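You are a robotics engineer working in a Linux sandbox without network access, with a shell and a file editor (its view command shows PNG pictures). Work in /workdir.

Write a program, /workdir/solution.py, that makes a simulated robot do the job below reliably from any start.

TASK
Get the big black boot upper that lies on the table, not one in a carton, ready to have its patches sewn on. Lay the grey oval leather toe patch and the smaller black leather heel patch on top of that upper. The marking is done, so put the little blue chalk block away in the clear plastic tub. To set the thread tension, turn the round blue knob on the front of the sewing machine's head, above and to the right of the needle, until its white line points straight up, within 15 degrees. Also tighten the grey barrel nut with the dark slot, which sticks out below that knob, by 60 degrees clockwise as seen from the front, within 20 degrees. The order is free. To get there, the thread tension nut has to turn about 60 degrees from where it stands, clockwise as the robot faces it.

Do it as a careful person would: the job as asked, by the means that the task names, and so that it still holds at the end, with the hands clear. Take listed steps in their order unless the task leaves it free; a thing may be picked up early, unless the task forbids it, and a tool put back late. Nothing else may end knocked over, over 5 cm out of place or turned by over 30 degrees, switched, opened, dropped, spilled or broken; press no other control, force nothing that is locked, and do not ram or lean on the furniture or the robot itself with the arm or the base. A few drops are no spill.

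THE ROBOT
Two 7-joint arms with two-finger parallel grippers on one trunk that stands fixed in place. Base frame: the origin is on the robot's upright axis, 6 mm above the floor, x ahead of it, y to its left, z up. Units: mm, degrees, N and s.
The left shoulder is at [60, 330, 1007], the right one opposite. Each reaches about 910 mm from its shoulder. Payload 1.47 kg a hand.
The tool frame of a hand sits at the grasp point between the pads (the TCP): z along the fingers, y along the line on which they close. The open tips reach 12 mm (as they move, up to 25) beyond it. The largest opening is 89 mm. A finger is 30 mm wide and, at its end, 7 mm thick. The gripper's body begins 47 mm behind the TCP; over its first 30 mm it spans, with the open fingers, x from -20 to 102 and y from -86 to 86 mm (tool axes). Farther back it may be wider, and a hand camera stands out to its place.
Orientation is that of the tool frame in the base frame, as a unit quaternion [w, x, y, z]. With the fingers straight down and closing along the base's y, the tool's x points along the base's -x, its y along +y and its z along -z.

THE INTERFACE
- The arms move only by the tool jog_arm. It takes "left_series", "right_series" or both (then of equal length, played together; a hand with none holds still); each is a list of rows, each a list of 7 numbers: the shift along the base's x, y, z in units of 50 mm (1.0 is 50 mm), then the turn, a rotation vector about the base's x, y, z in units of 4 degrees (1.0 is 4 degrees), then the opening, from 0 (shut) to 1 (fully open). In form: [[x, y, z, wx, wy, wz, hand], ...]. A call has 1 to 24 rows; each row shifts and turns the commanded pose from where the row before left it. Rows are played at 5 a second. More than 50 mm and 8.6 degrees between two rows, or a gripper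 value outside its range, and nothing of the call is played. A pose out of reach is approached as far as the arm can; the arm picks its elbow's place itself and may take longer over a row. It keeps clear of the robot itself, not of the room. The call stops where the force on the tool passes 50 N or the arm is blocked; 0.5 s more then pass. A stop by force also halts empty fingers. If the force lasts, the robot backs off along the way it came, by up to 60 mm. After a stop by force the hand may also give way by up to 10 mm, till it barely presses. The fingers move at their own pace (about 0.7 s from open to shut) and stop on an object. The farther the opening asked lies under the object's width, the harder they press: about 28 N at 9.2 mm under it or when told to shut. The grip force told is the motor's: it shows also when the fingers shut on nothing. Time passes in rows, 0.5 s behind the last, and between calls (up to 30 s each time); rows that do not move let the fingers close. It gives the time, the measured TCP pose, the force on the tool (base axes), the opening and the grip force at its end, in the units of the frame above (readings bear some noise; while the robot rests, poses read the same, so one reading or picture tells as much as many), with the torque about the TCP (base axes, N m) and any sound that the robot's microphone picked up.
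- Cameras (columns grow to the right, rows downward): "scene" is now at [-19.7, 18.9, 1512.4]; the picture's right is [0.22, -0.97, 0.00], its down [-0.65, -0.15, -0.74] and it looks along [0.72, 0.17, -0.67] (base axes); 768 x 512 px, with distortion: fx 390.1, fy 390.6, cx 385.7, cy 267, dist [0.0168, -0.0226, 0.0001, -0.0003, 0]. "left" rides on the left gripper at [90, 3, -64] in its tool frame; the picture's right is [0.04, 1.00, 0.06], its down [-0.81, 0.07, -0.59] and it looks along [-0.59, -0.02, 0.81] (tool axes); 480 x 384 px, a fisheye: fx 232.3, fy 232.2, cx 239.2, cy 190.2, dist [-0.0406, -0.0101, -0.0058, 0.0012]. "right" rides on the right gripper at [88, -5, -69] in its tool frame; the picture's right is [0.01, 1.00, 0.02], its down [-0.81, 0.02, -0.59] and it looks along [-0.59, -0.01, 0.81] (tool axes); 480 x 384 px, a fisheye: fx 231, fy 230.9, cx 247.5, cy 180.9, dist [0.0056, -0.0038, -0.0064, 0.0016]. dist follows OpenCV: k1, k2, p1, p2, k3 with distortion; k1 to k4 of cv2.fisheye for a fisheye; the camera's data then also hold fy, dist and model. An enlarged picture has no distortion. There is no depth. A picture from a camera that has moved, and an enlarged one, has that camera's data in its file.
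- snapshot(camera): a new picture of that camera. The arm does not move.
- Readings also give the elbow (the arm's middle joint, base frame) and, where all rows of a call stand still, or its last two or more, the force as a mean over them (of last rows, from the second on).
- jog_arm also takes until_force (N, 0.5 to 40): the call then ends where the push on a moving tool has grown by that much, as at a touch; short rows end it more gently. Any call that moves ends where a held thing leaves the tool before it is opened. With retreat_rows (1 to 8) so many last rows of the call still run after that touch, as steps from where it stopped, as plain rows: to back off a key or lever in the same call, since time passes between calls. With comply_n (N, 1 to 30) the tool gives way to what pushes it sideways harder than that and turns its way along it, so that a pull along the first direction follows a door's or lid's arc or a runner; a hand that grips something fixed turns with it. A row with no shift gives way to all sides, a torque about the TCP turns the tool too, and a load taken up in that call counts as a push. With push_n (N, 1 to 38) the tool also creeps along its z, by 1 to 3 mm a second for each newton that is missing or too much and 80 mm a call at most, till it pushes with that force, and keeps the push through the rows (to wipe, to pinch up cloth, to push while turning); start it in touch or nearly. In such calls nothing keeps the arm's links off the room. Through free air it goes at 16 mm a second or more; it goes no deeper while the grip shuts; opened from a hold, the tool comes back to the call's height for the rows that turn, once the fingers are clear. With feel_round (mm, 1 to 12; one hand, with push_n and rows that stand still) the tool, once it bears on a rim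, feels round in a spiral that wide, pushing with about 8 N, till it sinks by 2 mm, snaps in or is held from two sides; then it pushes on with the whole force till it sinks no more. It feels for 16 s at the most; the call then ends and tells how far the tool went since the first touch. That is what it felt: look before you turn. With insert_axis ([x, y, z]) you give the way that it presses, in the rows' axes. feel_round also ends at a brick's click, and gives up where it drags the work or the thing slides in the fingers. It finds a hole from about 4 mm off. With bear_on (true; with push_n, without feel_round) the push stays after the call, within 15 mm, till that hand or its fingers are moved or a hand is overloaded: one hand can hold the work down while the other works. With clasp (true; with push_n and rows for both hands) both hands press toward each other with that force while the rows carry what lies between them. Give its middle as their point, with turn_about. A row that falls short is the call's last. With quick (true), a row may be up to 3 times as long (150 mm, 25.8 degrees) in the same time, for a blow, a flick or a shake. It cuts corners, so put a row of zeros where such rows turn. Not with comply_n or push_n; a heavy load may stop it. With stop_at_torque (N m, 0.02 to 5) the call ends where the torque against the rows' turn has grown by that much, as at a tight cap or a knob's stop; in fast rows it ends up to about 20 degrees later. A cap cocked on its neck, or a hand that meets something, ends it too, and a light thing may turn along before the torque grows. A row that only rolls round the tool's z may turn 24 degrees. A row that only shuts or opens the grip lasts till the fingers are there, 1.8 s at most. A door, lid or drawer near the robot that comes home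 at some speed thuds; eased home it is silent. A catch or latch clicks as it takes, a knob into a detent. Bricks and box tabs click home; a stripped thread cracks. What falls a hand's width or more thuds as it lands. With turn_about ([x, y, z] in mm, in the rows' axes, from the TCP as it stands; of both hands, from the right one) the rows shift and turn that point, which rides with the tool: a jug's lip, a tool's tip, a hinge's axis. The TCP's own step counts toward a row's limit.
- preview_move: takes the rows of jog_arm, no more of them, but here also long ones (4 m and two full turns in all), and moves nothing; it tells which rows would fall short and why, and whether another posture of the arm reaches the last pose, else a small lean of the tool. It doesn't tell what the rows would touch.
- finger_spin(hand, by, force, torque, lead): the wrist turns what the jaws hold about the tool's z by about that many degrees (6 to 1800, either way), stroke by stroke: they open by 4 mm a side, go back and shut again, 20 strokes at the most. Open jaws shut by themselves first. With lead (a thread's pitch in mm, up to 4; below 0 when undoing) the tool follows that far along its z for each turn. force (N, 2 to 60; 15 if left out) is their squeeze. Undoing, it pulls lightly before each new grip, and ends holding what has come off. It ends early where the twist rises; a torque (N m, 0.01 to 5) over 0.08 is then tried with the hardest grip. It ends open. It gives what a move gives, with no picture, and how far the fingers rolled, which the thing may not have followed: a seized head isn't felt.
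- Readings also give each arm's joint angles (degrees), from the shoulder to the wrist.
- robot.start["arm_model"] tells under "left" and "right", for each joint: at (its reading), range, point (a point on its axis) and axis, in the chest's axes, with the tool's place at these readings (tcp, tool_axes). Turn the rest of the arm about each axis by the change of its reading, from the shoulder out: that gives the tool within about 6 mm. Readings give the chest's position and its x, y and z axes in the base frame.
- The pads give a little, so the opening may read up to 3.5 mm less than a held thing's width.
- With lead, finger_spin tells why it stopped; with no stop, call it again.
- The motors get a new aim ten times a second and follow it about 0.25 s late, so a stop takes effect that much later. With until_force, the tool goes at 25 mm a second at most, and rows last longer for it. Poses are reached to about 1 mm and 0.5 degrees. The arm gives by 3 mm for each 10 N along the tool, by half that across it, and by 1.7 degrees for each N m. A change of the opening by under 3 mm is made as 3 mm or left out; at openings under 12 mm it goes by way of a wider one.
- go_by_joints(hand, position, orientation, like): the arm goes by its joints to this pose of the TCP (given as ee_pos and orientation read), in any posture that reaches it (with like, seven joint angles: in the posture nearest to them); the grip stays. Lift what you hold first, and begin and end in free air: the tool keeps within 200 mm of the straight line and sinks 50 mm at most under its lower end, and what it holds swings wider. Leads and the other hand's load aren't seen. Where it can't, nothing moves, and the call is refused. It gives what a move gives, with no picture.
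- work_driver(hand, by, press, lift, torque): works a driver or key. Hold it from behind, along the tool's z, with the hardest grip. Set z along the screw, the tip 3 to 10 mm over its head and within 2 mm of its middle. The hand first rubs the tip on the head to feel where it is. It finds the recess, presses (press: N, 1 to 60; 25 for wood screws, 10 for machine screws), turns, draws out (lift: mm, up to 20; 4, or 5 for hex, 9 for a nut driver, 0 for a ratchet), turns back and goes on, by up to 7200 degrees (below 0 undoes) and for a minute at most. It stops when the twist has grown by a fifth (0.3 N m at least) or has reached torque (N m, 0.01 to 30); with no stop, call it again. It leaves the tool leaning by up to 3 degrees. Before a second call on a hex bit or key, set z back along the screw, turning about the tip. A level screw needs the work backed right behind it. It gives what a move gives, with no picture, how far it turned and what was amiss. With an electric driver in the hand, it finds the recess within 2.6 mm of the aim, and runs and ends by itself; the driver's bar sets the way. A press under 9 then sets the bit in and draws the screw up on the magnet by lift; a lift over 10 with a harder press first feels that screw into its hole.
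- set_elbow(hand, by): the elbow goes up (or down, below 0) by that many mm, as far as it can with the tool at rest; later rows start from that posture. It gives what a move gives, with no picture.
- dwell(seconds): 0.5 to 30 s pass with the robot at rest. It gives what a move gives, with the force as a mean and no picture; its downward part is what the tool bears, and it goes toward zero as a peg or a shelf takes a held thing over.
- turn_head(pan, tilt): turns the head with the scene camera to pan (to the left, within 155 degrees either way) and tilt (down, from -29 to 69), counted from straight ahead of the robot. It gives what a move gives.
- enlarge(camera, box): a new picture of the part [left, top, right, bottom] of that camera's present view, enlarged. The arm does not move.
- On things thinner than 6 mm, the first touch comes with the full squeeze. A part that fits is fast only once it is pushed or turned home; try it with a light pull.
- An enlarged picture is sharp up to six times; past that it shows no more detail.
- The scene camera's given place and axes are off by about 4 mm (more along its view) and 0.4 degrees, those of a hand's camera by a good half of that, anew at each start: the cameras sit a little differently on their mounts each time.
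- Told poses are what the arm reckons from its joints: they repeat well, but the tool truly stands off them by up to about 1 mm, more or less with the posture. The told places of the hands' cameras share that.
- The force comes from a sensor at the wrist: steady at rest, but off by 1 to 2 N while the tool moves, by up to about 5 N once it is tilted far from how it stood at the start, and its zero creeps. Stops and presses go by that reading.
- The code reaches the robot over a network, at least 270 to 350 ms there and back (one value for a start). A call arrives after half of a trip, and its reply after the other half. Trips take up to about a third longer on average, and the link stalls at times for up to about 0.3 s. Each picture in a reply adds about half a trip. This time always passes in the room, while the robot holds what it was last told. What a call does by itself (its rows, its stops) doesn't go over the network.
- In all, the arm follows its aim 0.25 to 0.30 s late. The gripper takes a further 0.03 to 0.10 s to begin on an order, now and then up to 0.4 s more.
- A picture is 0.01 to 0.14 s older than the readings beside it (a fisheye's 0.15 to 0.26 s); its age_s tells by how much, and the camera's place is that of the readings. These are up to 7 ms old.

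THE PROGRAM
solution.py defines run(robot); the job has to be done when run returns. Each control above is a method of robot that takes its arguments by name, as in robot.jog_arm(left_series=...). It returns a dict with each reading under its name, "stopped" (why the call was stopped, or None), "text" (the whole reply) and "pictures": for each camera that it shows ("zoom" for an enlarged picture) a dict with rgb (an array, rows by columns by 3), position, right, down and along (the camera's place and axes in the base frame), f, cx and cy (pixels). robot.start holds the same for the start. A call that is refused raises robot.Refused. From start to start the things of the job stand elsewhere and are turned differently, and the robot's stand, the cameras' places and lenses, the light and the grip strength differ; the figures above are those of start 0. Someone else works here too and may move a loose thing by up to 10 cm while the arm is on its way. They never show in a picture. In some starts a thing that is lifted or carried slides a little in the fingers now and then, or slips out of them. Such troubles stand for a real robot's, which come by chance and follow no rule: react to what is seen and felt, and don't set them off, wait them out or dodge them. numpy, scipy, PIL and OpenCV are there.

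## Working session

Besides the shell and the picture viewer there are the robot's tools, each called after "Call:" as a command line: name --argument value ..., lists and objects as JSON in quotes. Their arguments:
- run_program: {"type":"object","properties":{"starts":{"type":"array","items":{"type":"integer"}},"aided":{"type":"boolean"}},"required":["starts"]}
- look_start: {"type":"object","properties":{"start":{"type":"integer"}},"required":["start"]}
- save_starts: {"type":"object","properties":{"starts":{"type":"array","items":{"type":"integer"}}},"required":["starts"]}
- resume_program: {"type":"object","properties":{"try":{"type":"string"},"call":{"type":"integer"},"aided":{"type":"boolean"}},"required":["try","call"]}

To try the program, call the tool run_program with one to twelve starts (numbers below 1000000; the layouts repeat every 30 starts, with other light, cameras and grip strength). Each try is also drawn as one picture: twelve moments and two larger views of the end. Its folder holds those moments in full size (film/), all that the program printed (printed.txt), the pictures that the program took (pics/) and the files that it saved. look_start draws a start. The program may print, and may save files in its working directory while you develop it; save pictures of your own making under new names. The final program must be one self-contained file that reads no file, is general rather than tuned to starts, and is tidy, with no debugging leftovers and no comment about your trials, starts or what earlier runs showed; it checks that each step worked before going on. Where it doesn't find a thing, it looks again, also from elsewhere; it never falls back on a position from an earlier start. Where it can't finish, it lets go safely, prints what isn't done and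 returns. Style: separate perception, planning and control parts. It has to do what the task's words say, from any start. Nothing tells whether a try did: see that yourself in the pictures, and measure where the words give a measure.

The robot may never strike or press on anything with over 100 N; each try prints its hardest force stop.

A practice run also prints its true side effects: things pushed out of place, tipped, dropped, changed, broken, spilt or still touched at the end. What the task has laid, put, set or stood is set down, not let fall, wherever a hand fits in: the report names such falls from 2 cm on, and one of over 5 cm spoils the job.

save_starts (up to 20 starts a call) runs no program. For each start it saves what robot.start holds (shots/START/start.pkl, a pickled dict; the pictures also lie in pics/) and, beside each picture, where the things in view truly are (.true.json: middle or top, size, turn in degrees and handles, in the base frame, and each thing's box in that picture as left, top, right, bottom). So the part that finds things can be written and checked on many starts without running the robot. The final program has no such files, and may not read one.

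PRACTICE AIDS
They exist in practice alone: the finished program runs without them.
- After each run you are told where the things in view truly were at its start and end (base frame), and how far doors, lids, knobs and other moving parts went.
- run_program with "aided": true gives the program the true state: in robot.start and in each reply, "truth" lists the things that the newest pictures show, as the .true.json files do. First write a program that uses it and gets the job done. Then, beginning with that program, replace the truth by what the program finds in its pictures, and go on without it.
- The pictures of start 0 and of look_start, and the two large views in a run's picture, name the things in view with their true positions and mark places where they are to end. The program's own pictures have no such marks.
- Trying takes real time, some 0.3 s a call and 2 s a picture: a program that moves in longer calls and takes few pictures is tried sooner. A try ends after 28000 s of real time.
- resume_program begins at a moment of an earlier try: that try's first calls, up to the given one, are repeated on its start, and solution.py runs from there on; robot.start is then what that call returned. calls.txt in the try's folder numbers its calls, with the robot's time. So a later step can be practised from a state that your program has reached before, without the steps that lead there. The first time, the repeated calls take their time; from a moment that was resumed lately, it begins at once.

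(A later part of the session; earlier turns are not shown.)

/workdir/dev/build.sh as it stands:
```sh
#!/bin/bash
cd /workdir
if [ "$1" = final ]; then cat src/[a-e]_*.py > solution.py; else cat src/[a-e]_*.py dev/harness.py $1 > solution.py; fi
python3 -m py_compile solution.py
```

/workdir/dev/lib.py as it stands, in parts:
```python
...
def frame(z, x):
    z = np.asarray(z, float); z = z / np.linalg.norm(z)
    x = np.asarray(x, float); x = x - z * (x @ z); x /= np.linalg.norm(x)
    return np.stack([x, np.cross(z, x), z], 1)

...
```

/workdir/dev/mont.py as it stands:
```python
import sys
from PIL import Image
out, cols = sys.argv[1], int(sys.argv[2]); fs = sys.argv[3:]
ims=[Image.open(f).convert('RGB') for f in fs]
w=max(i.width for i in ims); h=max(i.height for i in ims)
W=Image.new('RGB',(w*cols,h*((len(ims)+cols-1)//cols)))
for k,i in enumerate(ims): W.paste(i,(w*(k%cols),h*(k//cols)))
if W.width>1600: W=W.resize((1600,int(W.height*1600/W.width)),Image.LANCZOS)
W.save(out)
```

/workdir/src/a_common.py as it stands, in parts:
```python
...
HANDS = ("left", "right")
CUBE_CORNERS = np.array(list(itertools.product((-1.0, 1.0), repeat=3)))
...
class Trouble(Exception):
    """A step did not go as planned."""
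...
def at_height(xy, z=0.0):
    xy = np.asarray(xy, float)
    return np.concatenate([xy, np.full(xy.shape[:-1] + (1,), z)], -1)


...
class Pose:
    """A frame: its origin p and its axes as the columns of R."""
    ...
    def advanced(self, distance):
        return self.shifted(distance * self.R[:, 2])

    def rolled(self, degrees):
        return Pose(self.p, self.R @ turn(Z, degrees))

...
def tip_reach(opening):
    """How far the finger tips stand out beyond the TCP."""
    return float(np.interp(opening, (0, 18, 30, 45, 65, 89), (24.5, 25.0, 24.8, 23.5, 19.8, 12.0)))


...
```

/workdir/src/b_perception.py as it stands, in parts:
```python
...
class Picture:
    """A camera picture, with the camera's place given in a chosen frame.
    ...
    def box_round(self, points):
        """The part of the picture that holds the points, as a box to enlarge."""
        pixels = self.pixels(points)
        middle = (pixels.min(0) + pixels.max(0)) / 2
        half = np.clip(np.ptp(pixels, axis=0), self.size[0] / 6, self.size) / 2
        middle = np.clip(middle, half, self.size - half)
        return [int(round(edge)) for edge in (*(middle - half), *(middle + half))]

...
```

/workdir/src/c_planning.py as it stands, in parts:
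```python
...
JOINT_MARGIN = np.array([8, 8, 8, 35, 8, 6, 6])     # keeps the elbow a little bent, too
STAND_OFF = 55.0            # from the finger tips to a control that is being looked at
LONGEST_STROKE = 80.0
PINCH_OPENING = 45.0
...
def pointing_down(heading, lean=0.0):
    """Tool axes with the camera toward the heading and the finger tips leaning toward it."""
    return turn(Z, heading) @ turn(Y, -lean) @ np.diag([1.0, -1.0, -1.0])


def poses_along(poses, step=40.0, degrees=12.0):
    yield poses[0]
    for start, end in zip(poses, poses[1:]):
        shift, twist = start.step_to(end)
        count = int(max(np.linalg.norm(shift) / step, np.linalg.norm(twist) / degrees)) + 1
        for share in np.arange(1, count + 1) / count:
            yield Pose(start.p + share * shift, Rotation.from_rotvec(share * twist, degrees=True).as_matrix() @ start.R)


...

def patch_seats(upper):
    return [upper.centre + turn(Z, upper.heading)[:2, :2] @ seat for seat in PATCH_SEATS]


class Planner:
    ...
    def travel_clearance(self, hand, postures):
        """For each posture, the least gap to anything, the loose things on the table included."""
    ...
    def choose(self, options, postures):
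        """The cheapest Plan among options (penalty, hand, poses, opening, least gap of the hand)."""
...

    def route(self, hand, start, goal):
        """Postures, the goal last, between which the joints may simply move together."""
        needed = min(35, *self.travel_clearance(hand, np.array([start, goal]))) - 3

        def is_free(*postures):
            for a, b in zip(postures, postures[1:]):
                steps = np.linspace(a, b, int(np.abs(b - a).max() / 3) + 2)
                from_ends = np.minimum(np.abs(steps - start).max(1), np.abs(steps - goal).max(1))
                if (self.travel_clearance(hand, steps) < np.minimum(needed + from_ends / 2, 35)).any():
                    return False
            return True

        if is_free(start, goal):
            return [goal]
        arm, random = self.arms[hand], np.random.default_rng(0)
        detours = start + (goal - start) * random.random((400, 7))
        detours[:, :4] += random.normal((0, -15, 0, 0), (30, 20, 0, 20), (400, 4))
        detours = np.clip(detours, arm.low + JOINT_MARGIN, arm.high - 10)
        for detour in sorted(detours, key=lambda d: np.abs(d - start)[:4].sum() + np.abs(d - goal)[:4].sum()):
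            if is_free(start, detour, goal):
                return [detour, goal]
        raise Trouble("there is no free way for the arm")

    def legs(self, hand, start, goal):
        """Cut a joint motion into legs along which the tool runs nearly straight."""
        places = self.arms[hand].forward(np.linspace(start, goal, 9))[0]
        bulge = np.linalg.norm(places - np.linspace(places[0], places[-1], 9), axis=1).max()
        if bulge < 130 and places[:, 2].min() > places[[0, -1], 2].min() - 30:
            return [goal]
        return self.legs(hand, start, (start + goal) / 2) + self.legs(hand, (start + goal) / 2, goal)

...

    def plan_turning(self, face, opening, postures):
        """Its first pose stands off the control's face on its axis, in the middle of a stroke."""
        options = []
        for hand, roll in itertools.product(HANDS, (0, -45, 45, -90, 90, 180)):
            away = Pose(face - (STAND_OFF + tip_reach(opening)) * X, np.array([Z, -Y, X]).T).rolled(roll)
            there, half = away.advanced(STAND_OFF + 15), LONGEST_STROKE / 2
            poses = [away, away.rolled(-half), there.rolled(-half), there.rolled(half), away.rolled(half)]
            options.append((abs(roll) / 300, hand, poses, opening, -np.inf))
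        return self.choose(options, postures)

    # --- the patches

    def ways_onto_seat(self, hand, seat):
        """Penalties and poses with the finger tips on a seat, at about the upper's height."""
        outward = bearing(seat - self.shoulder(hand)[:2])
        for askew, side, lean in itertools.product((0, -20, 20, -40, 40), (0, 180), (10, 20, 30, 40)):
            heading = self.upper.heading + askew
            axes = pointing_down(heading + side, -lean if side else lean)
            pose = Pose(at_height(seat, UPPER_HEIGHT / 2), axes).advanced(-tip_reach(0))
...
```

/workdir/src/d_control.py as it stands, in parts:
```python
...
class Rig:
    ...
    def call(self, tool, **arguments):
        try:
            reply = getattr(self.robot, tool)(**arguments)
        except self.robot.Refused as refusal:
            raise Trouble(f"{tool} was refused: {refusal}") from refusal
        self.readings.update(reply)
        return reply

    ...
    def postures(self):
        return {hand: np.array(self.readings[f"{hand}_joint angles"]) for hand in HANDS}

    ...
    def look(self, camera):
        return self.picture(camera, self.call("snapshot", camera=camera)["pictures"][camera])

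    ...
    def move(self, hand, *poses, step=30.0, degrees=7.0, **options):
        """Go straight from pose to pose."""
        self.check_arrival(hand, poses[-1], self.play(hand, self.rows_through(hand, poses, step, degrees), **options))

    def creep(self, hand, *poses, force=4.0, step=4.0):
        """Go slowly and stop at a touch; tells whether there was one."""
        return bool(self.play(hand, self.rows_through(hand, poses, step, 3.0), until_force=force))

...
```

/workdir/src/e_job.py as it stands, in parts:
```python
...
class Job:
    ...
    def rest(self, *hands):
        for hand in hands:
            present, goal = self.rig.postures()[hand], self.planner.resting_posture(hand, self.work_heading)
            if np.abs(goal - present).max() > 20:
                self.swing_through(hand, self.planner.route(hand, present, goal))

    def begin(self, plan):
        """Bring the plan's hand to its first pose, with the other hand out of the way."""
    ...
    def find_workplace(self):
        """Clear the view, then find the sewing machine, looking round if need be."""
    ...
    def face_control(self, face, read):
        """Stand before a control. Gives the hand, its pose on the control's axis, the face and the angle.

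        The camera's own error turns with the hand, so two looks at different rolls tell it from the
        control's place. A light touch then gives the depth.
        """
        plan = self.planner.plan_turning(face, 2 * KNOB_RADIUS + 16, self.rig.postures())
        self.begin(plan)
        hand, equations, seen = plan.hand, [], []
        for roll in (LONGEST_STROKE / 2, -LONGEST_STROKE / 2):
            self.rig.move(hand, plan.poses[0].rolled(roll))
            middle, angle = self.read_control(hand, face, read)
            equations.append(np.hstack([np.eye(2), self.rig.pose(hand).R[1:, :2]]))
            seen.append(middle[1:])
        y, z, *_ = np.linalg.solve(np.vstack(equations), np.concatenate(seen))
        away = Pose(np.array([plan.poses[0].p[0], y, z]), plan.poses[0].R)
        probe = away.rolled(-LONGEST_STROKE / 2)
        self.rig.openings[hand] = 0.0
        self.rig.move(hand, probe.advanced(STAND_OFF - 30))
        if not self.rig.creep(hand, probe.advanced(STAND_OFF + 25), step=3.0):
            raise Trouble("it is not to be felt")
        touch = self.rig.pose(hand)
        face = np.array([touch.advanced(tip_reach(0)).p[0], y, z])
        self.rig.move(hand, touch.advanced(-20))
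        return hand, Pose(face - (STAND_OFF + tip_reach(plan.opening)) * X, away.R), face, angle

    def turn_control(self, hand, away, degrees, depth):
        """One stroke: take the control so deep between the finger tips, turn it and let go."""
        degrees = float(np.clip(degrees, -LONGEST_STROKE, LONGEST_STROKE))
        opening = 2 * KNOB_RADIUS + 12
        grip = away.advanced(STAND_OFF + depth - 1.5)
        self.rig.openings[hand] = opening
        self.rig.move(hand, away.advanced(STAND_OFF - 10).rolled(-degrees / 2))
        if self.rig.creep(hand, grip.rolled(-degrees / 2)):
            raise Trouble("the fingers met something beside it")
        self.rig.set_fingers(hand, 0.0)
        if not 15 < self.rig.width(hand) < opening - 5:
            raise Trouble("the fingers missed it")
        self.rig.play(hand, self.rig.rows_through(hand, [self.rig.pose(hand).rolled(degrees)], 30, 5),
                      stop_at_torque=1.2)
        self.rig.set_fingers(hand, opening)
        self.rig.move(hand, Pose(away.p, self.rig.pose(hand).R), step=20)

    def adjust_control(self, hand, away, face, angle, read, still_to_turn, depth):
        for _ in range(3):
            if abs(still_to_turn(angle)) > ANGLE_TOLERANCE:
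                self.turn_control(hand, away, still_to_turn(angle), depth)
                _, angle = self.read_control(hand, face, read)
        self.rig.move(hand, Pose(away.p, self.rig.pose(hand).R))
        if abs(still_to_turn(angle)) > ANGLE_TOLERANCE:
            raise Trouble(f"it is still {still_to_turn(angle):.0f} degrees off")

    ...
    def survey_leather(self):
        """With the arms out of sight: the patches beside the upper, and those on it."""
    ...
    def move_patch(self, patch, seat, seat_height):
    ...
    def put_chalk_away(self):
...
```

View /workdir/runs/010_start0/film.png

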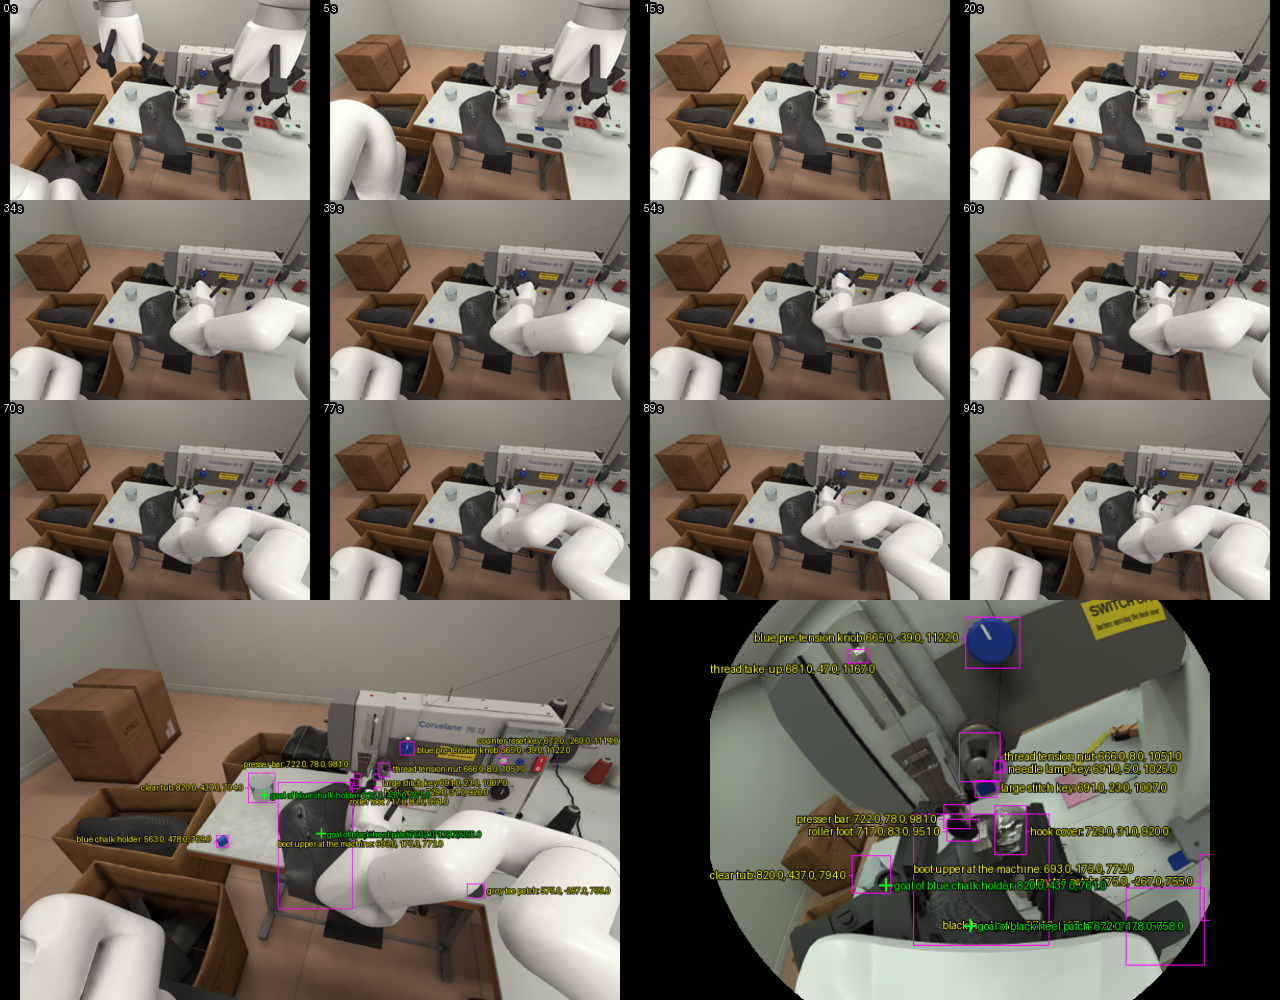

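```bash
cd /workdir && python3 - <<'EOF'
import re
p='src/c_planning.py'; s=open(p).read()
a=s.index('    def route(self'); b=s.index('    def legs(self')
s=s[:a]+'''    def route(self, hand, start, goal):
        """Postures, the goal last, between which the joints may simply move together."""
        arm, ends = self.arms[hand], np.array([start, goal])
        gaps_at_ends = self.travel_clearance(hand, ends) - 3

        def is_free(a, b):
            steps = np.linspace(a, b, int(np.abs(b - a).max() / 3) + 2)
            needed = (gaps_at_ends + np.abs(steps[:, None] - ends).max(2) / 2).min(1)
            return (self.travel_clearance(hand, steps) >= np.minimum(needed, TRAVEL_GAP)).all()

        low = np.maximum(ends.min(0) - (40, 50, 20, 30, 30, 30, 20), arm.low + JOINT_MARGIN)
        high = np.minimum(ends.max(0) + (40, 15, 20, 50, 30, 30, 20), arm.high - 5)
        way = [start, goal] if is_free(start, goal) else connect(start, goal, low, high, is_free)
        return shortened(way, is_free)[1:]

'''+s[b:]
a=s.index('def patch_seats')
s=s[:a]+'''def connect(start, goal, low, high, is_free):
    """A chain of postures from start to goal, found by growing a random tree from each of them."""
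    random, trees = np.random.default_rng(0), ([[start]], [[goal]])

    def nearest(tree, posture):
        return tree[np.linalg.norm([chain[-1] - posture for chain in tree] * JOINT_WEIGHT, axis=1).argmin()]

    for side in (0, 1) * 1000:
        aim = random.uniform(low, high)
        chain = nearest(trees[side], aim)
        step = aim - chain[-1]
        posture = chain[-1] + step / max(np.linalg.norm(step * JOINT_WEIGHT) / 30, 1)
        if is_free(chain[-1], posture):
            trees[side].append([*chain, posture])
            other = nearest(trees[1 - side], posture)
            if is_free(posture, other[-1]):
                return [*chain, posture, *other[::-1]][::-1 if side else 1]
    raise Trouble("there is no free way for the arm")


def shortened(way, is_free):
    """The chain of postures without those that can be skipped."""
    if len(way) <= 2:
        return way
    farthest = next((index for index in range(len(way) - 1, 1, -1) if is_free(way[0], way[index])), 1)
    return [way[0], *shortened(way[farthest:], is_free)]


'''+s[a:]
s=s.replace('''STAND_OFF = 55.0            # from the finger tips to a control that is being looked at
''','''JOINT_WEIGHT = np.array([1, 1, 0.8, 0.8, 0.5, 0.5, 0.2])
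TRAVEL_GAP = 35.0
''')
a=s.index('    def plan_turning'); b=s.index('    # --- the patches')
s=s[:a]+'''    def plan_turning(self, face, opening, postures):
        """Its first pose stands off the control's face on its axis, in the middle of a stroke."""
        options = []
        for hand, roll, stand_off in itertools.product(HANDS, (0, -45, 45, -90, 90, 180), (55, 35)):
            away = Pose(face - (stand_off + tip_reach(opening)) * X, np.array([Z, -Y, X]).T).rolled(roll)
            there, half = away.advanced(stand_off + 15), LONGEST_STROKE / 2
            poses = [away, away.rolled(-half), there.rolled(-half), there.rolled(half), away.rolled(half)]
            options.append((abs(roll) / 300 + (55 - stand_off) / 50, hand, poses, opening, -np.inf))
        return self.choose(options, postures)

'''+s[b:]
open(p,'w').write(s)
EOF
nproc; (for s in 0 1 2 3 4 5 6 7 8 9 10 11 12 13 14 15 16 17 18 19; do echo $s; done) | OMP_NUM_THREADS=1 xargs -P 4 -I{} sh -c 'python3 dev/t2.py {} > /tmp/t2_{}.txt 2>&1'; cat /tmp/t2_15.txt /tmp/t2_2.txt /tmp/t2_0.txt; grep -h -i -e trouble -e error /tmp/t2_*.txt; grep -h tub /tmp/t2_*.txt
```

```text
2
15 knob left [ -2. -15.  25. 162.  79. -77. -29.] (h0 l90) (h-90 l90) 3 1.5s
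15 nut left [ 12.  -2.   0. 175.  64. -87.  -6.] (h0 l90) (h-90 l90) 4 2.1s
15 feel left [-54. -13.   0. 157.  57.  15. 102.] (h156 l30) (h156 l30) 1 0.5s
15 heel left [ 14.  -8. -25. 140.  -5.  48.  45.] (h-0 l0) (h-164 l30) 4 16.8s
15 toe left [  26.   14.  -25.  115.    7.   52. -131.] (h180 l0) (h-164 l10) 3 4.0s
15 over left [-110.  -22.    0.  131.   39.   56.  -76.] (h0 l38) (h0 l38) 1 0.2s
15 chalk left [-90.  -6.   0. 138.  -0.  48.  62.] (h100 l0) (h100 l0) 1 0.3s
15 tub 1 (h30 l10) w 17.0 fall 10 0.2s
2 knob left [  13.  -45.    0.  161. -104.   63.   74.] (h-90 l90) (h-90 l90) 3 1.3s
2 nut left [ 20.  -3.   0. 168.  67. -84. -14.] (h0 l90) (h-90 l90) 3 1.8s
2 feel left [-48. -10.   0. 152. -95.   9. -74.] (h-164 l40) (h-164 l40) 1 0.3s
2 heel left [  21.   -1.  -25.  130.   -1.   52. -138.] (h180 l0) (h-164 l30) 3 9.7s
2 toe left [   7.   19.    0.  103.    0.   58. -126.] (h180 l0) (h-164 l10) 4 3.4s
2 over left [-97. -24.   0. 130.  36.  54. -68.] (h0 l38) (h0 l38) 1 0.2s
2 chalk left [-70.  35.   0.  78.   0.  66. -49.] (h-25 l0) (h-25 l0) 1 0.3s
2 tub 1 (h36 l0) w 18.0 fall 11 0.1s
0 knob right [ 50.  19.   0. 120.  57. -65. -33.] (h0 l90) (h-90 l90) 3 1.0s
0 nut left [ 54.  32.   0. 116.  59. -71. -28.] (h0 l90) (h-90 l90) 2 1.1s
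0 feel left [ -3.  27.  25. 110. -78.  32. -83.] (h-164 l40) (h-164 l40) 1 0.5s
0 heel left [  41.   49.    0.   58.    0.   73. -138.] (h180 l0) (h-164 l30) 3 6.2s
0 toe right [ -39.   21.   50.  112.  -19.   56. -160.] (h180 l0) (h-164 l10) 2 4.2s
0 over left [-16. -11.   0. 125.  19.  30. -28.] (h0 l38) (h0 l38) 1 0.1s
0 chalk left [-16.  15.   0. 111.   0.  54. -45.] (h-30 l0) (h-30 l0) 1 0.2s
0 tub 1 (h7 l15) w 18.0 fall 12 0.3s
0 tub 1 (h7 l15) w 18.0 fall 12 0.3s
1 tub 1 (h12 l30) w 17.0 fall 18 0.6s
10 tub 1 (h-0 l25) w 18.0 fall 16 0.5s
11 tub 1 (h8 l20) w 18.0 fall 14 0.4s
12 tub 1 (h10 l0) w 17.0 fall 10 0.1s
13 tub 1 (h11 l15) w 17.0 fall 11 0.2s
14 tub 1 (h9 l15) w 17.0 fall 11 0.3s
15 tub 1 (h30 l10) w 17.0 fall 10 0.2s
16 tub 1 (h12 l15) w 18.0 fall 11 0.3s
17 tub 1 (h11 l0) w 17.0 fall 10 0.1s
18 tub 1 (h3 l15) w 18.0 fall 11 0.1s
19 tub 1 (h15 l15) w 17.0 fall 12 0.1s
2 tub 1 (h36 l0) w 18.0 fall 11 0.1s
3 tub 1 (h10 l20) w 17.0 fall 12 0.2s
4 tub 1 (h6 l20) w 17.0 fall 13 0.3s
5 tub 1 (h19 l0) w 17.0 fall 7 0.1s
6 tub 1 (h9 l20) w 18.0 fall 13 0.3s
7 tub 1 (h15 l30) w 17.0 fall 18 0.4s
8 tub 1 (h3 l20) w 18.0 fall 14 0.4s
9 tub 1 (h2 l20) w 17.0 fall 13 0.3s
```

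```bash
cd /workdir && python3 - <<'EOF'
p='src/e_job.py'; s=open(p).read()
s=s.replace('''        self.rig.move(hand, probe.advanced(STAND_OFF - 30))
        if not self.rig.creep(hand, probe.advanced(STAND_OFF + 25), step=3.0):''','''        self.rig.move(hand, tips_at(face - 30 * X, probe.R, 0))
        if not self.rig.creep(hand, tips_at(face + 25 * X, probe.R, 0), step=3.0):''')
s=s.replace('''        probe = away.rolled(-LONGEST_STROKE / 2)
''','''        probe, face = away.rolled(-LONGEST_STROKE / 2), np.array([face[0], y, z])
''')
s=s.replace('''        return hand, Pose(face - (STAND_OFF + tip_reach(plan.opening)) * X, away.R), face, angle''','''        return hand, away, face, angle''')
s=s.replace('''def turn_control(self, hand, away, degrees, depth)''','''def turn_control(self, hand, away, face, degrees, depth)''')
s=s.replace('''        grip = away.advanced(STAND_OFF + depth - 1.5)''','''        grip = tips_at(face + (depth - 1.5) * X, away.R, opening)''')
s=s.replace('''away.advanced(STAND_OFF - 10).rolled(-degrees / 2)''','''grip.advanced(-depth - 10).rolled(-degrees / 2)''')
s=s.replace('self.turn_control(hand, away, still','self.turn_control(hand, away, face, still')
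open(p,'w').write(s)
p='src/c_planning.py'; s=open(p).read()
s=s.replace('''def poses_along(''','''def tips_at(point, axes, opening):
    """The pose of the tool that has the middle between its finger tips at a point."""
    return Pose(np.asarray(point, float), axes).advanced(-tip_reach(opening))


def poses_along(''',1)
open(p,'w').write(s)
EOF
grep -n STAND_OFF src/*; dev/build.sh
```

```text
(no output)
```

Call:
run_program --starts '[0]' --aided true

```text
start 0: the program ran to its end; ended at 148 s after 78 calls; force stops 0; side effects: upper is still touched; picture: runs/011_start0/film.png
truly, at the start (base frame, mm): grey toe patch middle [575.0, -267.0, 755.0], its own corners [[546.0, -313.0, 755.0], [612.0, -307.0, 755.0], [593.0, -223.0, 755.0], [548.0, -227.0, 755.0]], 100% lying open; boot upper at the machine middle [693.0, 175.0, 772.0], its own corners [[461.0, 227.0, 700.0], [459.0, -24.0, 714.0], [945.0, 115.0, 759.0], [821.0, 320.0, 755.0]], 93% lying open; black heel patch middle [574.0, -117.0, 755.0], its own corners [[544.0, -161.0, 755.0], [604.0, -161.0, 755.0], [595.0, -74.0, 755.0], [552.0, -74.0, 755.0]], 100% lying open; blue chalk holder middle [563.0, 478.0, 769.0], turned 151.0 degrees; clear tub middle [820.0, 437.0, 794.0], turned -152.0 degrees; blue pre-tension knob middle [665.0, -39.0, 1122.0], turned to -70.0 degrees (shut -90.0, open 90.0); thread tension nut middle [666.0, 8.0, 1051.0], turned to 0.0 degrees (shut -90.0, open 90.0); counter reset key middle [672.0, -260.0, 1114.0], slid to -0.0 (shut 0.0, open 2.0)
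truly, at the end (base frame, mm): grey toe patch middle [575.0, -267.0, 755.0], its own corners [[546.0, -313.0, 755.0], [612.0, -307.0, 755.0], [593.0, -223.0, 755.0], [548.0, -227.0, 755.0]], 100% lying open; boot upper at the machine middle [687.0, 180.0, 768.0], its own corners [[441.0, 240.0, 713.0], [448.0, -9.0, 708.0], [941.0, 115.0, 756.0], [818.0, 322.0, 755.0]], 97% lying open; black heel patch middle [574.0, -117.0, 755.0], its own corners [[544.0, -161.0, 755.0], [604.0, -161.0, 755.0], [595.0, -74.0, 755.0], [552.0, -74.0, 755.0]], 100% lying open; blue chalk holder middle [563.0, 478.0, 769.0], turned 151.0 degrees; clear tub middle [820.0, 437.0, 794.0], turned -152.0 degrees; blue pre-tension knob middle [665.0, -39.0, 1122.0], turned to -0.4 degrees (shut -90.0, open 90.0); thread tension nut middle [666.0, 8.0, 1051.0], turned to 65.6 degrees (shut -90.0, open 90.0); boot buckle middle [623.0, 213.0, 793.0], turned -55.0 degrees; boot buckle middle [703.0, 259.0, 810.0], turned -72.0 degrees; roller foot middle [717.0, 83.0, 951.0], turned to -0.0 degrees (shut 0.0, open 360.0); hook cover middle [729.0, 31.0, 920.0], turned to -0.0 degrees (shut 0.0, open 120.0); presser bar middle [722.0, 78.0, 981.0], slid to -0.0 (shut 0.0, open 12.0); large stitch key middle [691.0, 23.0, 1007.0], slid to -0.0 (shut 0.0, open 2.0); half-stitch key middle [691.0, 24.0, 1027.0], slid to -0.0 (shut 0.0, open 2.0); reverse lever middle [652.0, -265.0, 831.0], turned to -0.0 degrees (shut 0.0, open 14.0); knee lifter middle [636.0, -204.0, 554.0], turned to -0.0 degrees (shut 0.0, open 14.0)
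truly, parts that move: blue pre-tension knob turns from -90 (shut) to 90 (open) degrees: -70 at the start, -70 to -0.4 on the way, -0.4 at the end; thread tension nut turns from -90 (shut) to 90 (open) degrees: 0 at the start, 0 to 65.6 on the way, 65.6 at the end; counter reset key slides from 0 (shut) to 2 (open) mm: -0 at the start, -0 to -0 on the way, -0 at the end; power switch turns from -12 (shut) to 12 (open) degrees: 12 at the start, 12 to 12 on the way, 12 at the end; back-tack key slides from 0 (shut) to 2 (open) mm: -0 at the start, -0 to -0 on the way, -0 at the end; handwheel turns from 0 (shut) to 360 (open) degrees: 0 at the start, 0 to 0 on the way, 0 at the end; stitch length dial turns from -60 (shut) to 60 (open) degrees: 0 at the start, 0 to 0 on the way, 0 at the end; half-stitch key slides from 0 (shut) to 2 (open) mm: -0 at the start, -0 to -0 on the way, -0 at the end
EXC feel_seat(seat) for seat in seats]
               ~~~~~~~~~~~~~~^^^^^^
  File "solution.py", line 1287, in g
    try: r = f(*a, **k)
             ~^^^^^^^^^
  File "solution.py", line 1146, in feel_seat
    raise Trouble("the upper is not to be felt")
<run_path>.Trouble: the upper is not to be felt
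```

```bash
cd /workdir && cut -c1-220 runs/011_start0/log.txt | grep -n -v -e snapshot -e enlarge | sed -n '/set_knob/,$p' | grep -v -e '^[0-9]*:  *File' | head -90 | grep -e read_nut -e TRUE -e find_ -e plan_ -e feel -e ':7[0-9] t'
```

```text
57:  > plan_turning Plan(right q[ 55.  32.   0. 114.  59. -71. -28.] Pose([-102.9   46.5  296.5] z[1. 0. 0.] x[0. 0. 1.]) .. Pose([-102.9   46.5  296.5] z[1. 0. 0.] x[ 0.   -0.64  0.77])) (0.3s) 
64:  > read_nut [[-25.   48.2 294.8], 8.0] (0.9s) 
69:  > read_nut [[-25.   45.2 294.7], 12.0] (0.8s) 
79:     TRUE thread tension nut [ -9.   46.5 296.2] {'now': 59.4} 
85:  > read_nut [[-26.3  46.8 295.1], 66.0] (0.9s) 
91:     TRUE thread tension nut [ -9.   46.5 296.2] {'now': 65.5} 
93:     TRUE thread tension nut [ -9.   46.5 296.2] {'now': 65.6} 
98:  > read_nut [[-26.3  46.8 295. ], 74.0] (0.8s) 
109:  > find_upper Sheet([ 31.2 229.7] h16 a95840) (0.2s) 
111:  > find_loose_leather [Sheet([-105.5 -230.9] h-85 a6496), Sheet([-105.4  -79. ] h-90 a5290)] (0.4s) 
113:  > plan_feeling Plan(left q[ 19.  25.   0. 111. -66.  24. -87.] Pose([ -1.1 191.9 113.8] z[ 0.62  0.18 -0.77] x[-0.73 -0.22 -0.64]) .. Pose([ -1.1 191.9  23.8] z[ 0.62  0.18 -0.77] x[-0.73 -0.22 -0.64])) (0.2s) 
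117:70 t=123 go_ l [ -0.3 193.2 113.4] F [-0.6, -0.4, -0.4] w 88.9 q [ 18  25   0 110 -67  24 -87]  
118:71 t=125 jog l [ -2.  190.3 114.6] F [-0.1, -0.1, -0.2] w 0.0 q [ 18  25   1 110 -67  25 -87]  
119:72 t=130 jog l [ -2.  192.   46.8] F [-0.5, -1.0, 0.7] w 0.0 q [ 21  33  -4 108 -78  21 -74] {'until_force': 3.0} stopped in row 20 (left hand): the force on the tool changed by as much as was asked; the commanded pose n
120:     TRUE boot upper at the machine [ 16.3 218.3  13.2] {'lies_open': 0.95} 
121:73 t=132 jog l [ -0.9 192.6 113.5] F [-0.3, -0.9, -0.5] w 0.0 q [ 18  25   1 111 -67  24 -87]  
122:     TRUE boot upper at the machine [ 15.3 218.3  16.2] {'lies_open': 0.91} 
123:  > feel_seat 19.4 (0.2s) 
124:  > plan_feeling Plan(left q[ 22.  23.   0. 105.  -9.  45.  45.] Pose([-64.  162.9 119.1] z[ 0.17  0.05 -0.98] x[0.94 0.28 0.17]) .. Pose([-64.  162.9  29.1] z[ 0.17  0.05 -0.98] x[0.94 0.28 0.17])) (0.2s) 
126:74 t=134 go_ l [-255.4  106.   261.3] F [-0.2, -0.5, -0.4] w 0.0 q [ 33 -22   5 138  -3  41 -84]  
127:75 t=138 go_ l [-212.6    4.9  176.8] F [-0.4, 0.0, -0.5] w 0.0 q [ 34   4   8 125   0  30  52]  
128:76 t=140 go_ l [-65.  162.  119.1] F [-0.6, -0.3, 0.0] w 0.0 q [ 24  23  -2 105  -8  45  45]  
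129:77 t=142 jog l [-63.2 163.4 119.3] F [-0.3, -0.4, -0.3] w 0.0 q [ 24  23  -2 105  -8  45  44]  
130:78 t=148 jog l [-62.8 164.4  29.9] F [-0.8, 0.7, 1.2] w 0.0 q [ 25  32  -3 108 -10  33  47] {'until_force': 3.0} 
131:     TRUE boot upper at the machine [ 13.3 218.4  13.2] {'lies_open': 0.97} 
132:  ! feel_seat TROUBLE the upper is not to be felt
145:    heights = [self.feel_seat(seat) for seat in seats]
```

View /workdir/runs/011_start0/film.png

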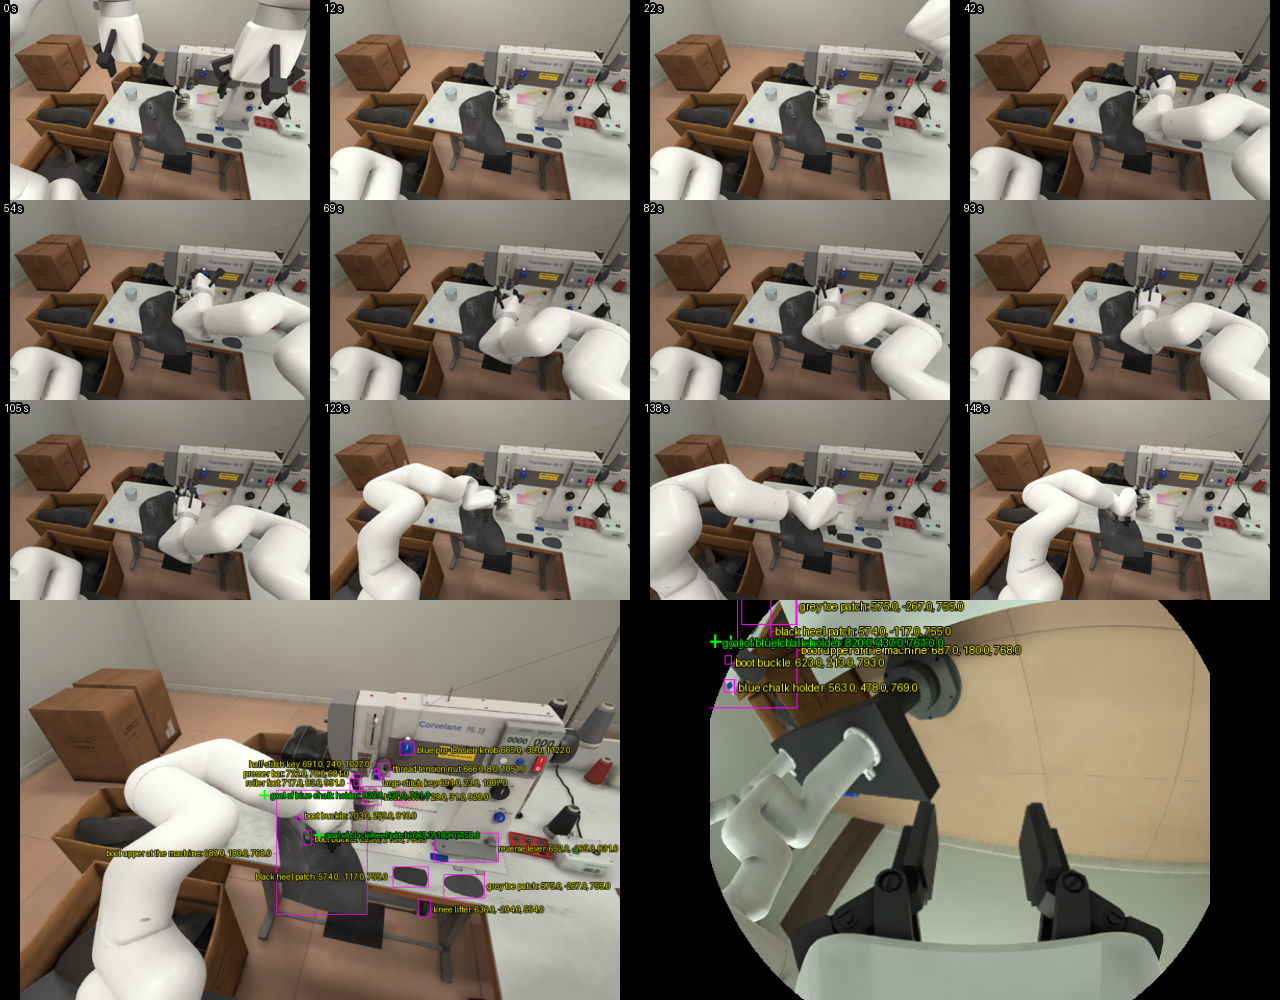

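```bash
cd /workdir && cat > dev/x1.py <<'EOF'

import pickle
def _run(robot):
    job = Job(robot); rig = job.rig
    job.find_workplace()
    loose, _ = job.survey_leather()
    seats = patch_seats(job.planner.upper)
    D = {'bench': (rig.frame.p, rig.frame.R), 'seats': seats, 'upper': job.planner.upper.outline}
    def views(tag):
        job.rest(*HANDS)
        pic = rig.look('scene'); box = pic.box_round(at_height(job.planner.upper.centre - (60, 20), 20) + CUBE_CORNERS * (150, 170, 20))
        D[tag + '_scene'] = rig.call('enlarge', camera='scene', box=box)['pictures']['zoom']
        mid = np.mean(seats, 0)
        poses = [Pose(at_height(mid + (-120, dy), 190), pointing_down(0, 38)) for dy in (-20, 30, 80)]
        plan = job.planner.choose([(0, 'left', poses, 89, 15)], rig.postures())
        job.begin(plan)
        for i, p in enumerate(poses):
            rig.move('left', p)
            D['%s_%d' % (tag, i)] = raw = rig.call('snapshot', camera='left')['pictures']['left']
            D['%s_z%d' % (tag, i)] = rig.call('enlarge', camera='left', box=Picture(raw, rig.frame).box_round(at_height(mid, 30) + CUBE_CORNERS * (110, 100, 10)))['pictures']['zoom']
    views('bare')
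    for k, seat in enumerate(seats):
        patch = min(loose, key=lambda sheet: np.linalg.norm(sheet.centre - seat))
        job.move_patch(patch, seat, 35.0)
        views('p%d' % k)
        pickle.dump(D, open('data.pkl', 'wb'))
        loose, _ = job.survey_leather()
    job.put_chalk_away()
    job.rest(*HANDS)
EOF
dev/build.sh dev/x1.py
```

```text
(no output)
```

Call:
run_program --starts '[0]' --aided true

```text
start 0: the program ran to its end; ended at 61 s after 37 calls; force stops 0; side effects: none; picture: runs/012_start0/film.png
truly, at the start (base frame, mm): grey toe patch middle [575.0, -267.0, 755.0], its own corners [[546.0, -313.0, 755.0], [612.0, -307.0, 755.0], [593.0, -223.0, 755.0], [548.0, -227.0, 755.0]], 100% lying open; boot upper at the machine middle [693.0, 175.0, 772.0], its own corners [[461.0, 227.0, 700.0], [459.0, -24.0, 714.0], [945.0, 115.0, 759.0], [821.0, 320.0, 755.0]], 93% lying open; black heel patch middle [574.0, -117.0, 755.0], its own corners [[544.0, -161.0, 755.0], [604.0, -161.0, 755.0], [595.0, -74.0, 755.0], [552.0, -74.0, 755.0]], 100% lying open; blue chalk holder middle [563.0, 478.0, 769.0], turned 151.0 degrees; clear tub middle [820.0, 437.0, 794.0], turned -152.0 degrees; blue pre-tension knob middle [665.0, -39.0, 1122.0], turned to -70.0 degrees (shut -90.0, open 90.0); thread tension nut middle [666.0, 8.0, 1051.0], turned to 0.0 degrees (shut -90.0, open 90.0); counter reset key middle [672.0, -260.0, 1114.0], slid to -0.0 (shut 0.0, open 2.0)
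truly, at the end (base frame, mm): grey toe patch middle [575.0, -267.0, 755.0], its own corners [[546.0, -313.0, 755.0], [612.0, -307.0, 755.0], [593.0, -223.0, 755.0], [548.0, -227.0, 755.0]], 100% lying open; boot upper at the machine middle [693.0, 175.0, 772.0], its own corners [[461.0, 227.0, 700.0], [459.0, -24.0, 714.0], [945.0, 115.0, 759.0], [821.0, 320.0, 755.0]], 93% lying open; black heel patch middle [575.0, -123.0, 755.0], its own corners [[545.0, -166.0, 755.0], [604.0, -167.0, 755.0], [597.0, -80.0, 755.0], [554.0, -80.0, 755.0]], 100% lying open; blue chalk holder middle [563.0, 478.0, 769.0], turned 151.0 degrees; clear tub middle [820.0, 437.0, 794.0], turned -152.0 degrees; blue pre-tension knob middle [665.0, -39.0, 1122.0], turned to -70.0 degrees (shut -90.0, open 90.0); thread tension nut middle [666.0, 8.0, 1051.0], turned to 0.0 degrees (shut -90.0, open 90.0); reverse lever middle [652.0, -265.0, 831.0], turned to -0.0 degrees (shut 0.0, open 14.0); speed dial middle [687.0, -322.0, 930.0], turned to 0.0 degrees (shut -60.0, open 60.0); large stitch key middle [691.0, 23.0, 1007.0], slid to -0.0 (shut 0.0, open 2.0); knee lifter middle [636.0, -204.0, 554.0], turned to -0.0 degrees (shut 0.0, open 14.0); half-stitch key middle [691.0, 24.0, 1027.0], slid to -0.0 (shut 0.0, open 2.0); roller foot middle [717.0, 83.0, 951.0], turned to -0.0 degrees (shut 0.0, open 360.0); stitch length dial middle [686.0, -292.0, 1014.0], turned to 0.0 degrees (shut -60.0, open 60.0); presser bar middle [722.0, 78.0, 981.0], slid to -0.0 (shut 0.0, open 12.0); boot buckle middle [627.0, 211.0, 806.0], turned -55.0 degrees
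truly, parts that move: blue pre-tension knob turns from -90 (shut) to 90 (open) degrees: -70 at the start, -70 to -70 on the way, -70 at the end; thread tension nut turns from -90 (shut) to 90 (open) degrees: 0 at the start, 0 to 0 on the way, 0 at the end; counter reset key slides from 0 (shut) to 2 (open) mm: -0 at the start, -0 to -0 on the way, -0 at the end; power switch turns from -12 (shut) to 12 (open) degrees: 12 at the start, 12 to 12 on the way, 12 at the end; back-tack key slides from 0 (shut) to 2 (open) mm: -0 at the start, -0 to -0 on the way, -0 at the end; handwheel turns from 0 (shut) to 360 (open) degrees: 0 at the start, 0 to 0 on the way, 0 at the end; stitch length dial turns from -60 (shut) to 60 (open) degrees: 0 at the start, 0 to 0 on the way, 0 at the end; roller foot turns from 0 (shut) to 360 (open) degrees: -0 at the start, -0 to -0 on the way, -0 at the end
EXC ^^^^^^^^^^^^^^^^^^^^^^^^^^^^^^^^^^^^^^^^^^^^^^^^^^^^^^^^
  File "solution.py", line 970, in check_arrival
    raise Trouble(stopped or f"the {hand} hand fell short of its aim")
<run_path>.Trouble: stopped in row 3 (left hand): the held thing left the tool; the commanded pose is now the measured one
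```

```bash
cd /workdir && cut -c1-330 runs/012_start0/log.txt | sed -n '/plan_patch/,/Traceback/p'; ls runs/012_start0/pics | grep png; cat dev/e4.py | head -30; grep -n -i -e push_n dev/e*.py
```

```text
  > plan_patch Plan(left q[  42.   47.    0.   60.    0.   73. -138.] Pose([-105.4  -79.   135. ] z[ 0.  0. -1.] x[-1.  0.  0.]) .. Pose([  2.1 192.8  56.2] z[ 0.48  0.14 -0.87] x[-0.83 -0.25 -0.5 ])) (2.7s) 
  > route [[  38.1  -10.1    6.3  116.6   96.1  -11.1 -135.6], [  41.5   47.3    0.    60.     0.    72.6 -138.2]] (0.0s) 
28 t=39 go_ l [-124.9   58.4  448.7] F [-0.3, 0.0, -0.5] w 88.9 q [  33  -10   11  116   98  -11 -137]  
29 t=40 go_ l [-109.3 -148.8  377.5] F [-0.4, -0.4, -0.7] w 88.9 q [  34   19    9   88   47   31 -137]  
30 t=42 go_ l [-105.2  -78.6  134.8] F [-0.5, -0.2, -0.3] w 88.9 q [  42   47   -2   60    1   72 -139]  
31 t=44 jog l [-105.5  -79.1  135.4] F [-0.5, -0.6, -0.2] w 45.2 q [  42   47   -2   60    1   73 -139]  
32 snapshot {'camera': 'left'}
  > find_loose_leather [Sheet([-100.1  -83.6] h90 a5306), Sheet([-101.5 -219.1] h-56 a4029)] (0.1s) 
33 t=46 jog l [-100.2  -83.9   40.6] F [-0.2, -0.3, 0.1] w 45.2 q [  42   54    0   64    0   62 -138]  
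34 t=49 jog l [-100.1  -83.9   22.7] F [-0.7, -0.5, 0.5] w 45.2 q [  42   56    0   64    0   60 -138] {'until_force': 3.0} stopped in row 10 (left hand): the force on the tool changed by as much as was asked; the commanded pose now lies on the row's line, as far along as the tool got
     TRUE black heel patch [-98.6 -78.4  -1.9] {'lies_open': 1.0} [[-128, -121, -2], [-69, -122, -2], [-77, -35, -2], [-120, -35, -2]]
35 snapshot {'camera': 'left'}
36 t=60 jog l [-99.  -85.   23.2] F [-0.6, 0.1, 4.8] w 0.0 q [  42   56    0   63    0   61 -138] {'push_n': 5} 
     TRUE black heel patch [-97.6 -83.4  -1.9] {'lies_open': 1.0} [[-128, -126, -2], [-69, -128, -2], [-75, -41, -2], [-118, -40, -2]]
37 t=61 jog l [-101.3  -82.4   51.5] F [-0.6, -0.2, 0.4] w 0.0 q [  41   53    0   64    0   63 -138]  stopped in row 3 (left hand): the held thing left the tool; the commanded pose is now the measured one
  ! move_patch TROUBLE stopped in row 3 (left hand): the held thing left the tool; the commanded pose is now the measured one
Traceback (most recent call last):
000_left.png
000_right.png
000_scene.png
010_scene.png
011_zoom.png
012_scene.png
013_zoom.png
014_scene.png
015_zoom.png
023_left.png
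024_zoom.png
027_left.png
028_zoom.png
030_left.png
031_zoom.png
038_left.png
042_left.png
def run(robot):
    b = Bot(robot)
    for h, q in (('left', [-20, -20, 0, 110, 0, 90, -90]), ('left', [-90, -20, 0, 110, 0, 90, -90])):
        try: print(extra(goq(b, h, q)))
        except robot.Refused as e: print('refused', e)
    for pan in (150, 75, -75, -150):
        b.note(robot.turn_head(pan=pan, tilt=25)); b.snap('scene')
    b.note(robot.turn_head(pan=0, tilt=0))
    p = np.array([480, 40, 1500.])
    print(extra(goto(b, 'right', p, frame(Y, X))))
    pic = b.snap('scene')
    for w in (89, 45, 30, 18, 0):
        b.move('right', w=w)
        b.zoom('scene', box_at(pic, p - 70 * Y, 250)); print('POSE', b.last['right_ee_pos'], b.last['right_orientation'])
    b.move('right', p, frame(Y, Z))
    b.zoom('scene', box_at(pic, p - 70 * Y + 30 * Z, 250)); print('POSE', b.last['right_ee_pos'], b.last['right_orientation'])
dev/e2.py:13:    rep = b.note(robot.jog_arm(right_series=rows, push_n=5)); print(rep['text'])
```

```bash
cd /workdir && cat dev/e2.py dev/e3.py; head -c 2500 runs/004_start0/printed.txt; python3 dev/mont.py /tmp/m.png 2 runs/012_start0/pics/{038_left,042_left,024_zoom,028_zoom}.png
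```

```text
def run(robot):
    b = Bot(robot)
    T = dict(b.truth)
    b.move('left', [220, 560, 1250])
    c = np.array(T['black heel patch']['centre'])
    b.move('right', [450, c[1], 1000], DOWN, w=45)
    b.move('right', c + [0, 0, 45])
    pic = b.snap('right')
    b.move('right', c + [0, 0, 0], until_force=3, step=2)
    print(b.last['text'])
    b.snap('right')
    rows = [[0, 0, 0, 0, 0, 0, w / 89] for w in np.linspace(45, 0, 10)] + [[0] * 7] * 3
    rep = b.note(robot.jog_arm(right_series=rows, push_n=5)); print(rep['text'])
    b.open['right'] = 0
    b.snap('right'); print(b.truth['black heel patch'])
    b.move('right', b.pose('right')[0] + [0, 0, 80], step=15)
    b.snap('right'); print(b.truth['black heel patch'])
    pic = b.snap('scene')
    b.zoom('scene', box_at(pic, b.pose('right')[0], 150))
def run(robot):
    b = Bot(robot); b.open['right'] = 0
    def tr(tag):
        pic = b.snap('right')
        for n in ('black heel patch', 'boot upper at the machine'):
            t = b.truth[n]; print('   ', tag, t['centre'], t['own_corners'], t['top_z'], t['lies_open'])
    b.move('right', [574, -117, 900])
    b.move('right', [574, 150, 900])
    b.move('right', [610, 150, 880])
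    tr('above')
    for z in (860, 845, 830):
        b.move('right', [610, 150, z], step=4, until_force=3)
        tr(z)
    b.move('right', w=30); b.move('right', w=60); b.move('right', w=80)
    tr('open')
    b.move('right', [600, 150, 900], step=15)
    tr('up')
    b.move('right', [500, -150, 900])
    pic = b.snap('scene')
    b.zoom('scene', box_at(pic, [620, 150, 780], 200))
t=2.5 left aim [ 220  560 1250] at [220.2, 559.9, 1249.3] F [-0.2, -1.1, -0.1] T [0.15, -0.03, 0.0] w 88.9 0.1 q [72.7, -64.9, -24.5, 84.3, -47.5, 149.5, -162.0] stop None
t=4.9 right aim [ 450. -117. 1000.] at [449.8, -117.6, 999.8] F [-0.1, 0.6, 0.1] T [-0.09, -0.02, 0.01] w 45.2 0.1 q [35.9, -6.1, -7.0, 118.2, -0.7, 67.9, -151.0] stop None
t=7.0 right aim [ 574. -117.  800.] at [574.6, -116.5, 800.1] F [0.4, 0.4, 0.6] T [-0.05, 0.03, 0.0] w 45.2 0.1 q [28.7, 28.9, -6.8, 107.1, 4.8, 44.2, -160.9] stop None
t=10.8 right aim [ 574. -117.  755.] at [574.8, -116.5, 780.1] F [0.0, 0.2, 0.3] T [-0.02, 0.0, 0.0] w 45.2 0.0 q [30.2, 31.2, -8.3, 107.5, 6.5, 41.7, -162.0] stop stopped in row 12 (right hand): the force on the tool changed by as much as was asked; the commanded pose now lies on the row's line, as far along as the tool got
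clock: 10.8
left_ee_pos: [220.2, 560.0, 1249.6]
left_orientation: [-0.001, 0.003, 1.0, 0.0]
left_ft_force: [-0.5, -0.5, -0.1]
left_wrist_torque: [0.07, -0.08, 0.0]
left_grip_width: 88.9
left_grip_force: 0.1
left_joint angles: [72.7, -64.8, -24.5, 84.3, -47.7, 149.6, -162.0]
left_elbow: [8.2, 569.9, 1174.9]
right_ee_pos: [574.8, -116.5, 780.1]
right_orientation: [0.001, -0.002, 1.0, 0.001]
right_ft_force: [0.0, 0.2, 0.3]
right_wrist_torque: [-0.02, 0.0, 0.0]
right_grip_width: 45.2
right_grip_force: 0.0
right_joint angles: [30.2, 31.2, -8.3, 107.5, 6.5, 41.7, -162.0]
right_elbow: [233.0, -237.8, 1230.9]
right joints allow a turn about the tool's z of: [360.0, -50.0]
chest position: [0.1, -0.1, 1007.1]
chest axes: [[1.0, 0.0, 0.0], [0.0, 1.0, 0.0], [0.0, 0.0, 1.0]]
head pan, tilt: [12.9, 42.1]
stopped in row 12 (right hand): the force on the tool changed by as much as was asked; the commanded pose now lies on the row's line, as far along as the tool got
clock: 14.9
left_ee_pos: [220.1, 560.1, 1249.7]
left_orientation: [-0.001, 0.003, 1.0, 0.0]
left_ft_force: [-0.5, -0.5, -0.3]
left_mean force: [-0.48, -0.43, -0.23]
left_wrist_torque: [0.07, -0.08, 0.0]
left_grip_width: 88.9
left_grip_force: 0.0
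left_joint angles: [72.7, -64.8, -24.5, 84.3, -47.7, 149.6, -162.0]
left_elbow: [8.2, 569.9, 1174.9]
right_ee_pos: [575.9, -115.9, 783.1]
right_orientation: [0.002, -0.001, 1.0, 0.0]
right_ft_force: [0.1, -0.1, 5.3]
right_mean force: [-0.11, -0.21, 5.55]
right_wrist_torque: [-0.04, -0.07, 0.0]
right_grip_width: 9.8
right_grip_force: 27.7
right_joint angles: [30.1, 31.0, -8.2, 107.1, 6.2, 42.1, -161.6]
right_elbow: [233.0, -237.8, 1230.9]
right 
```

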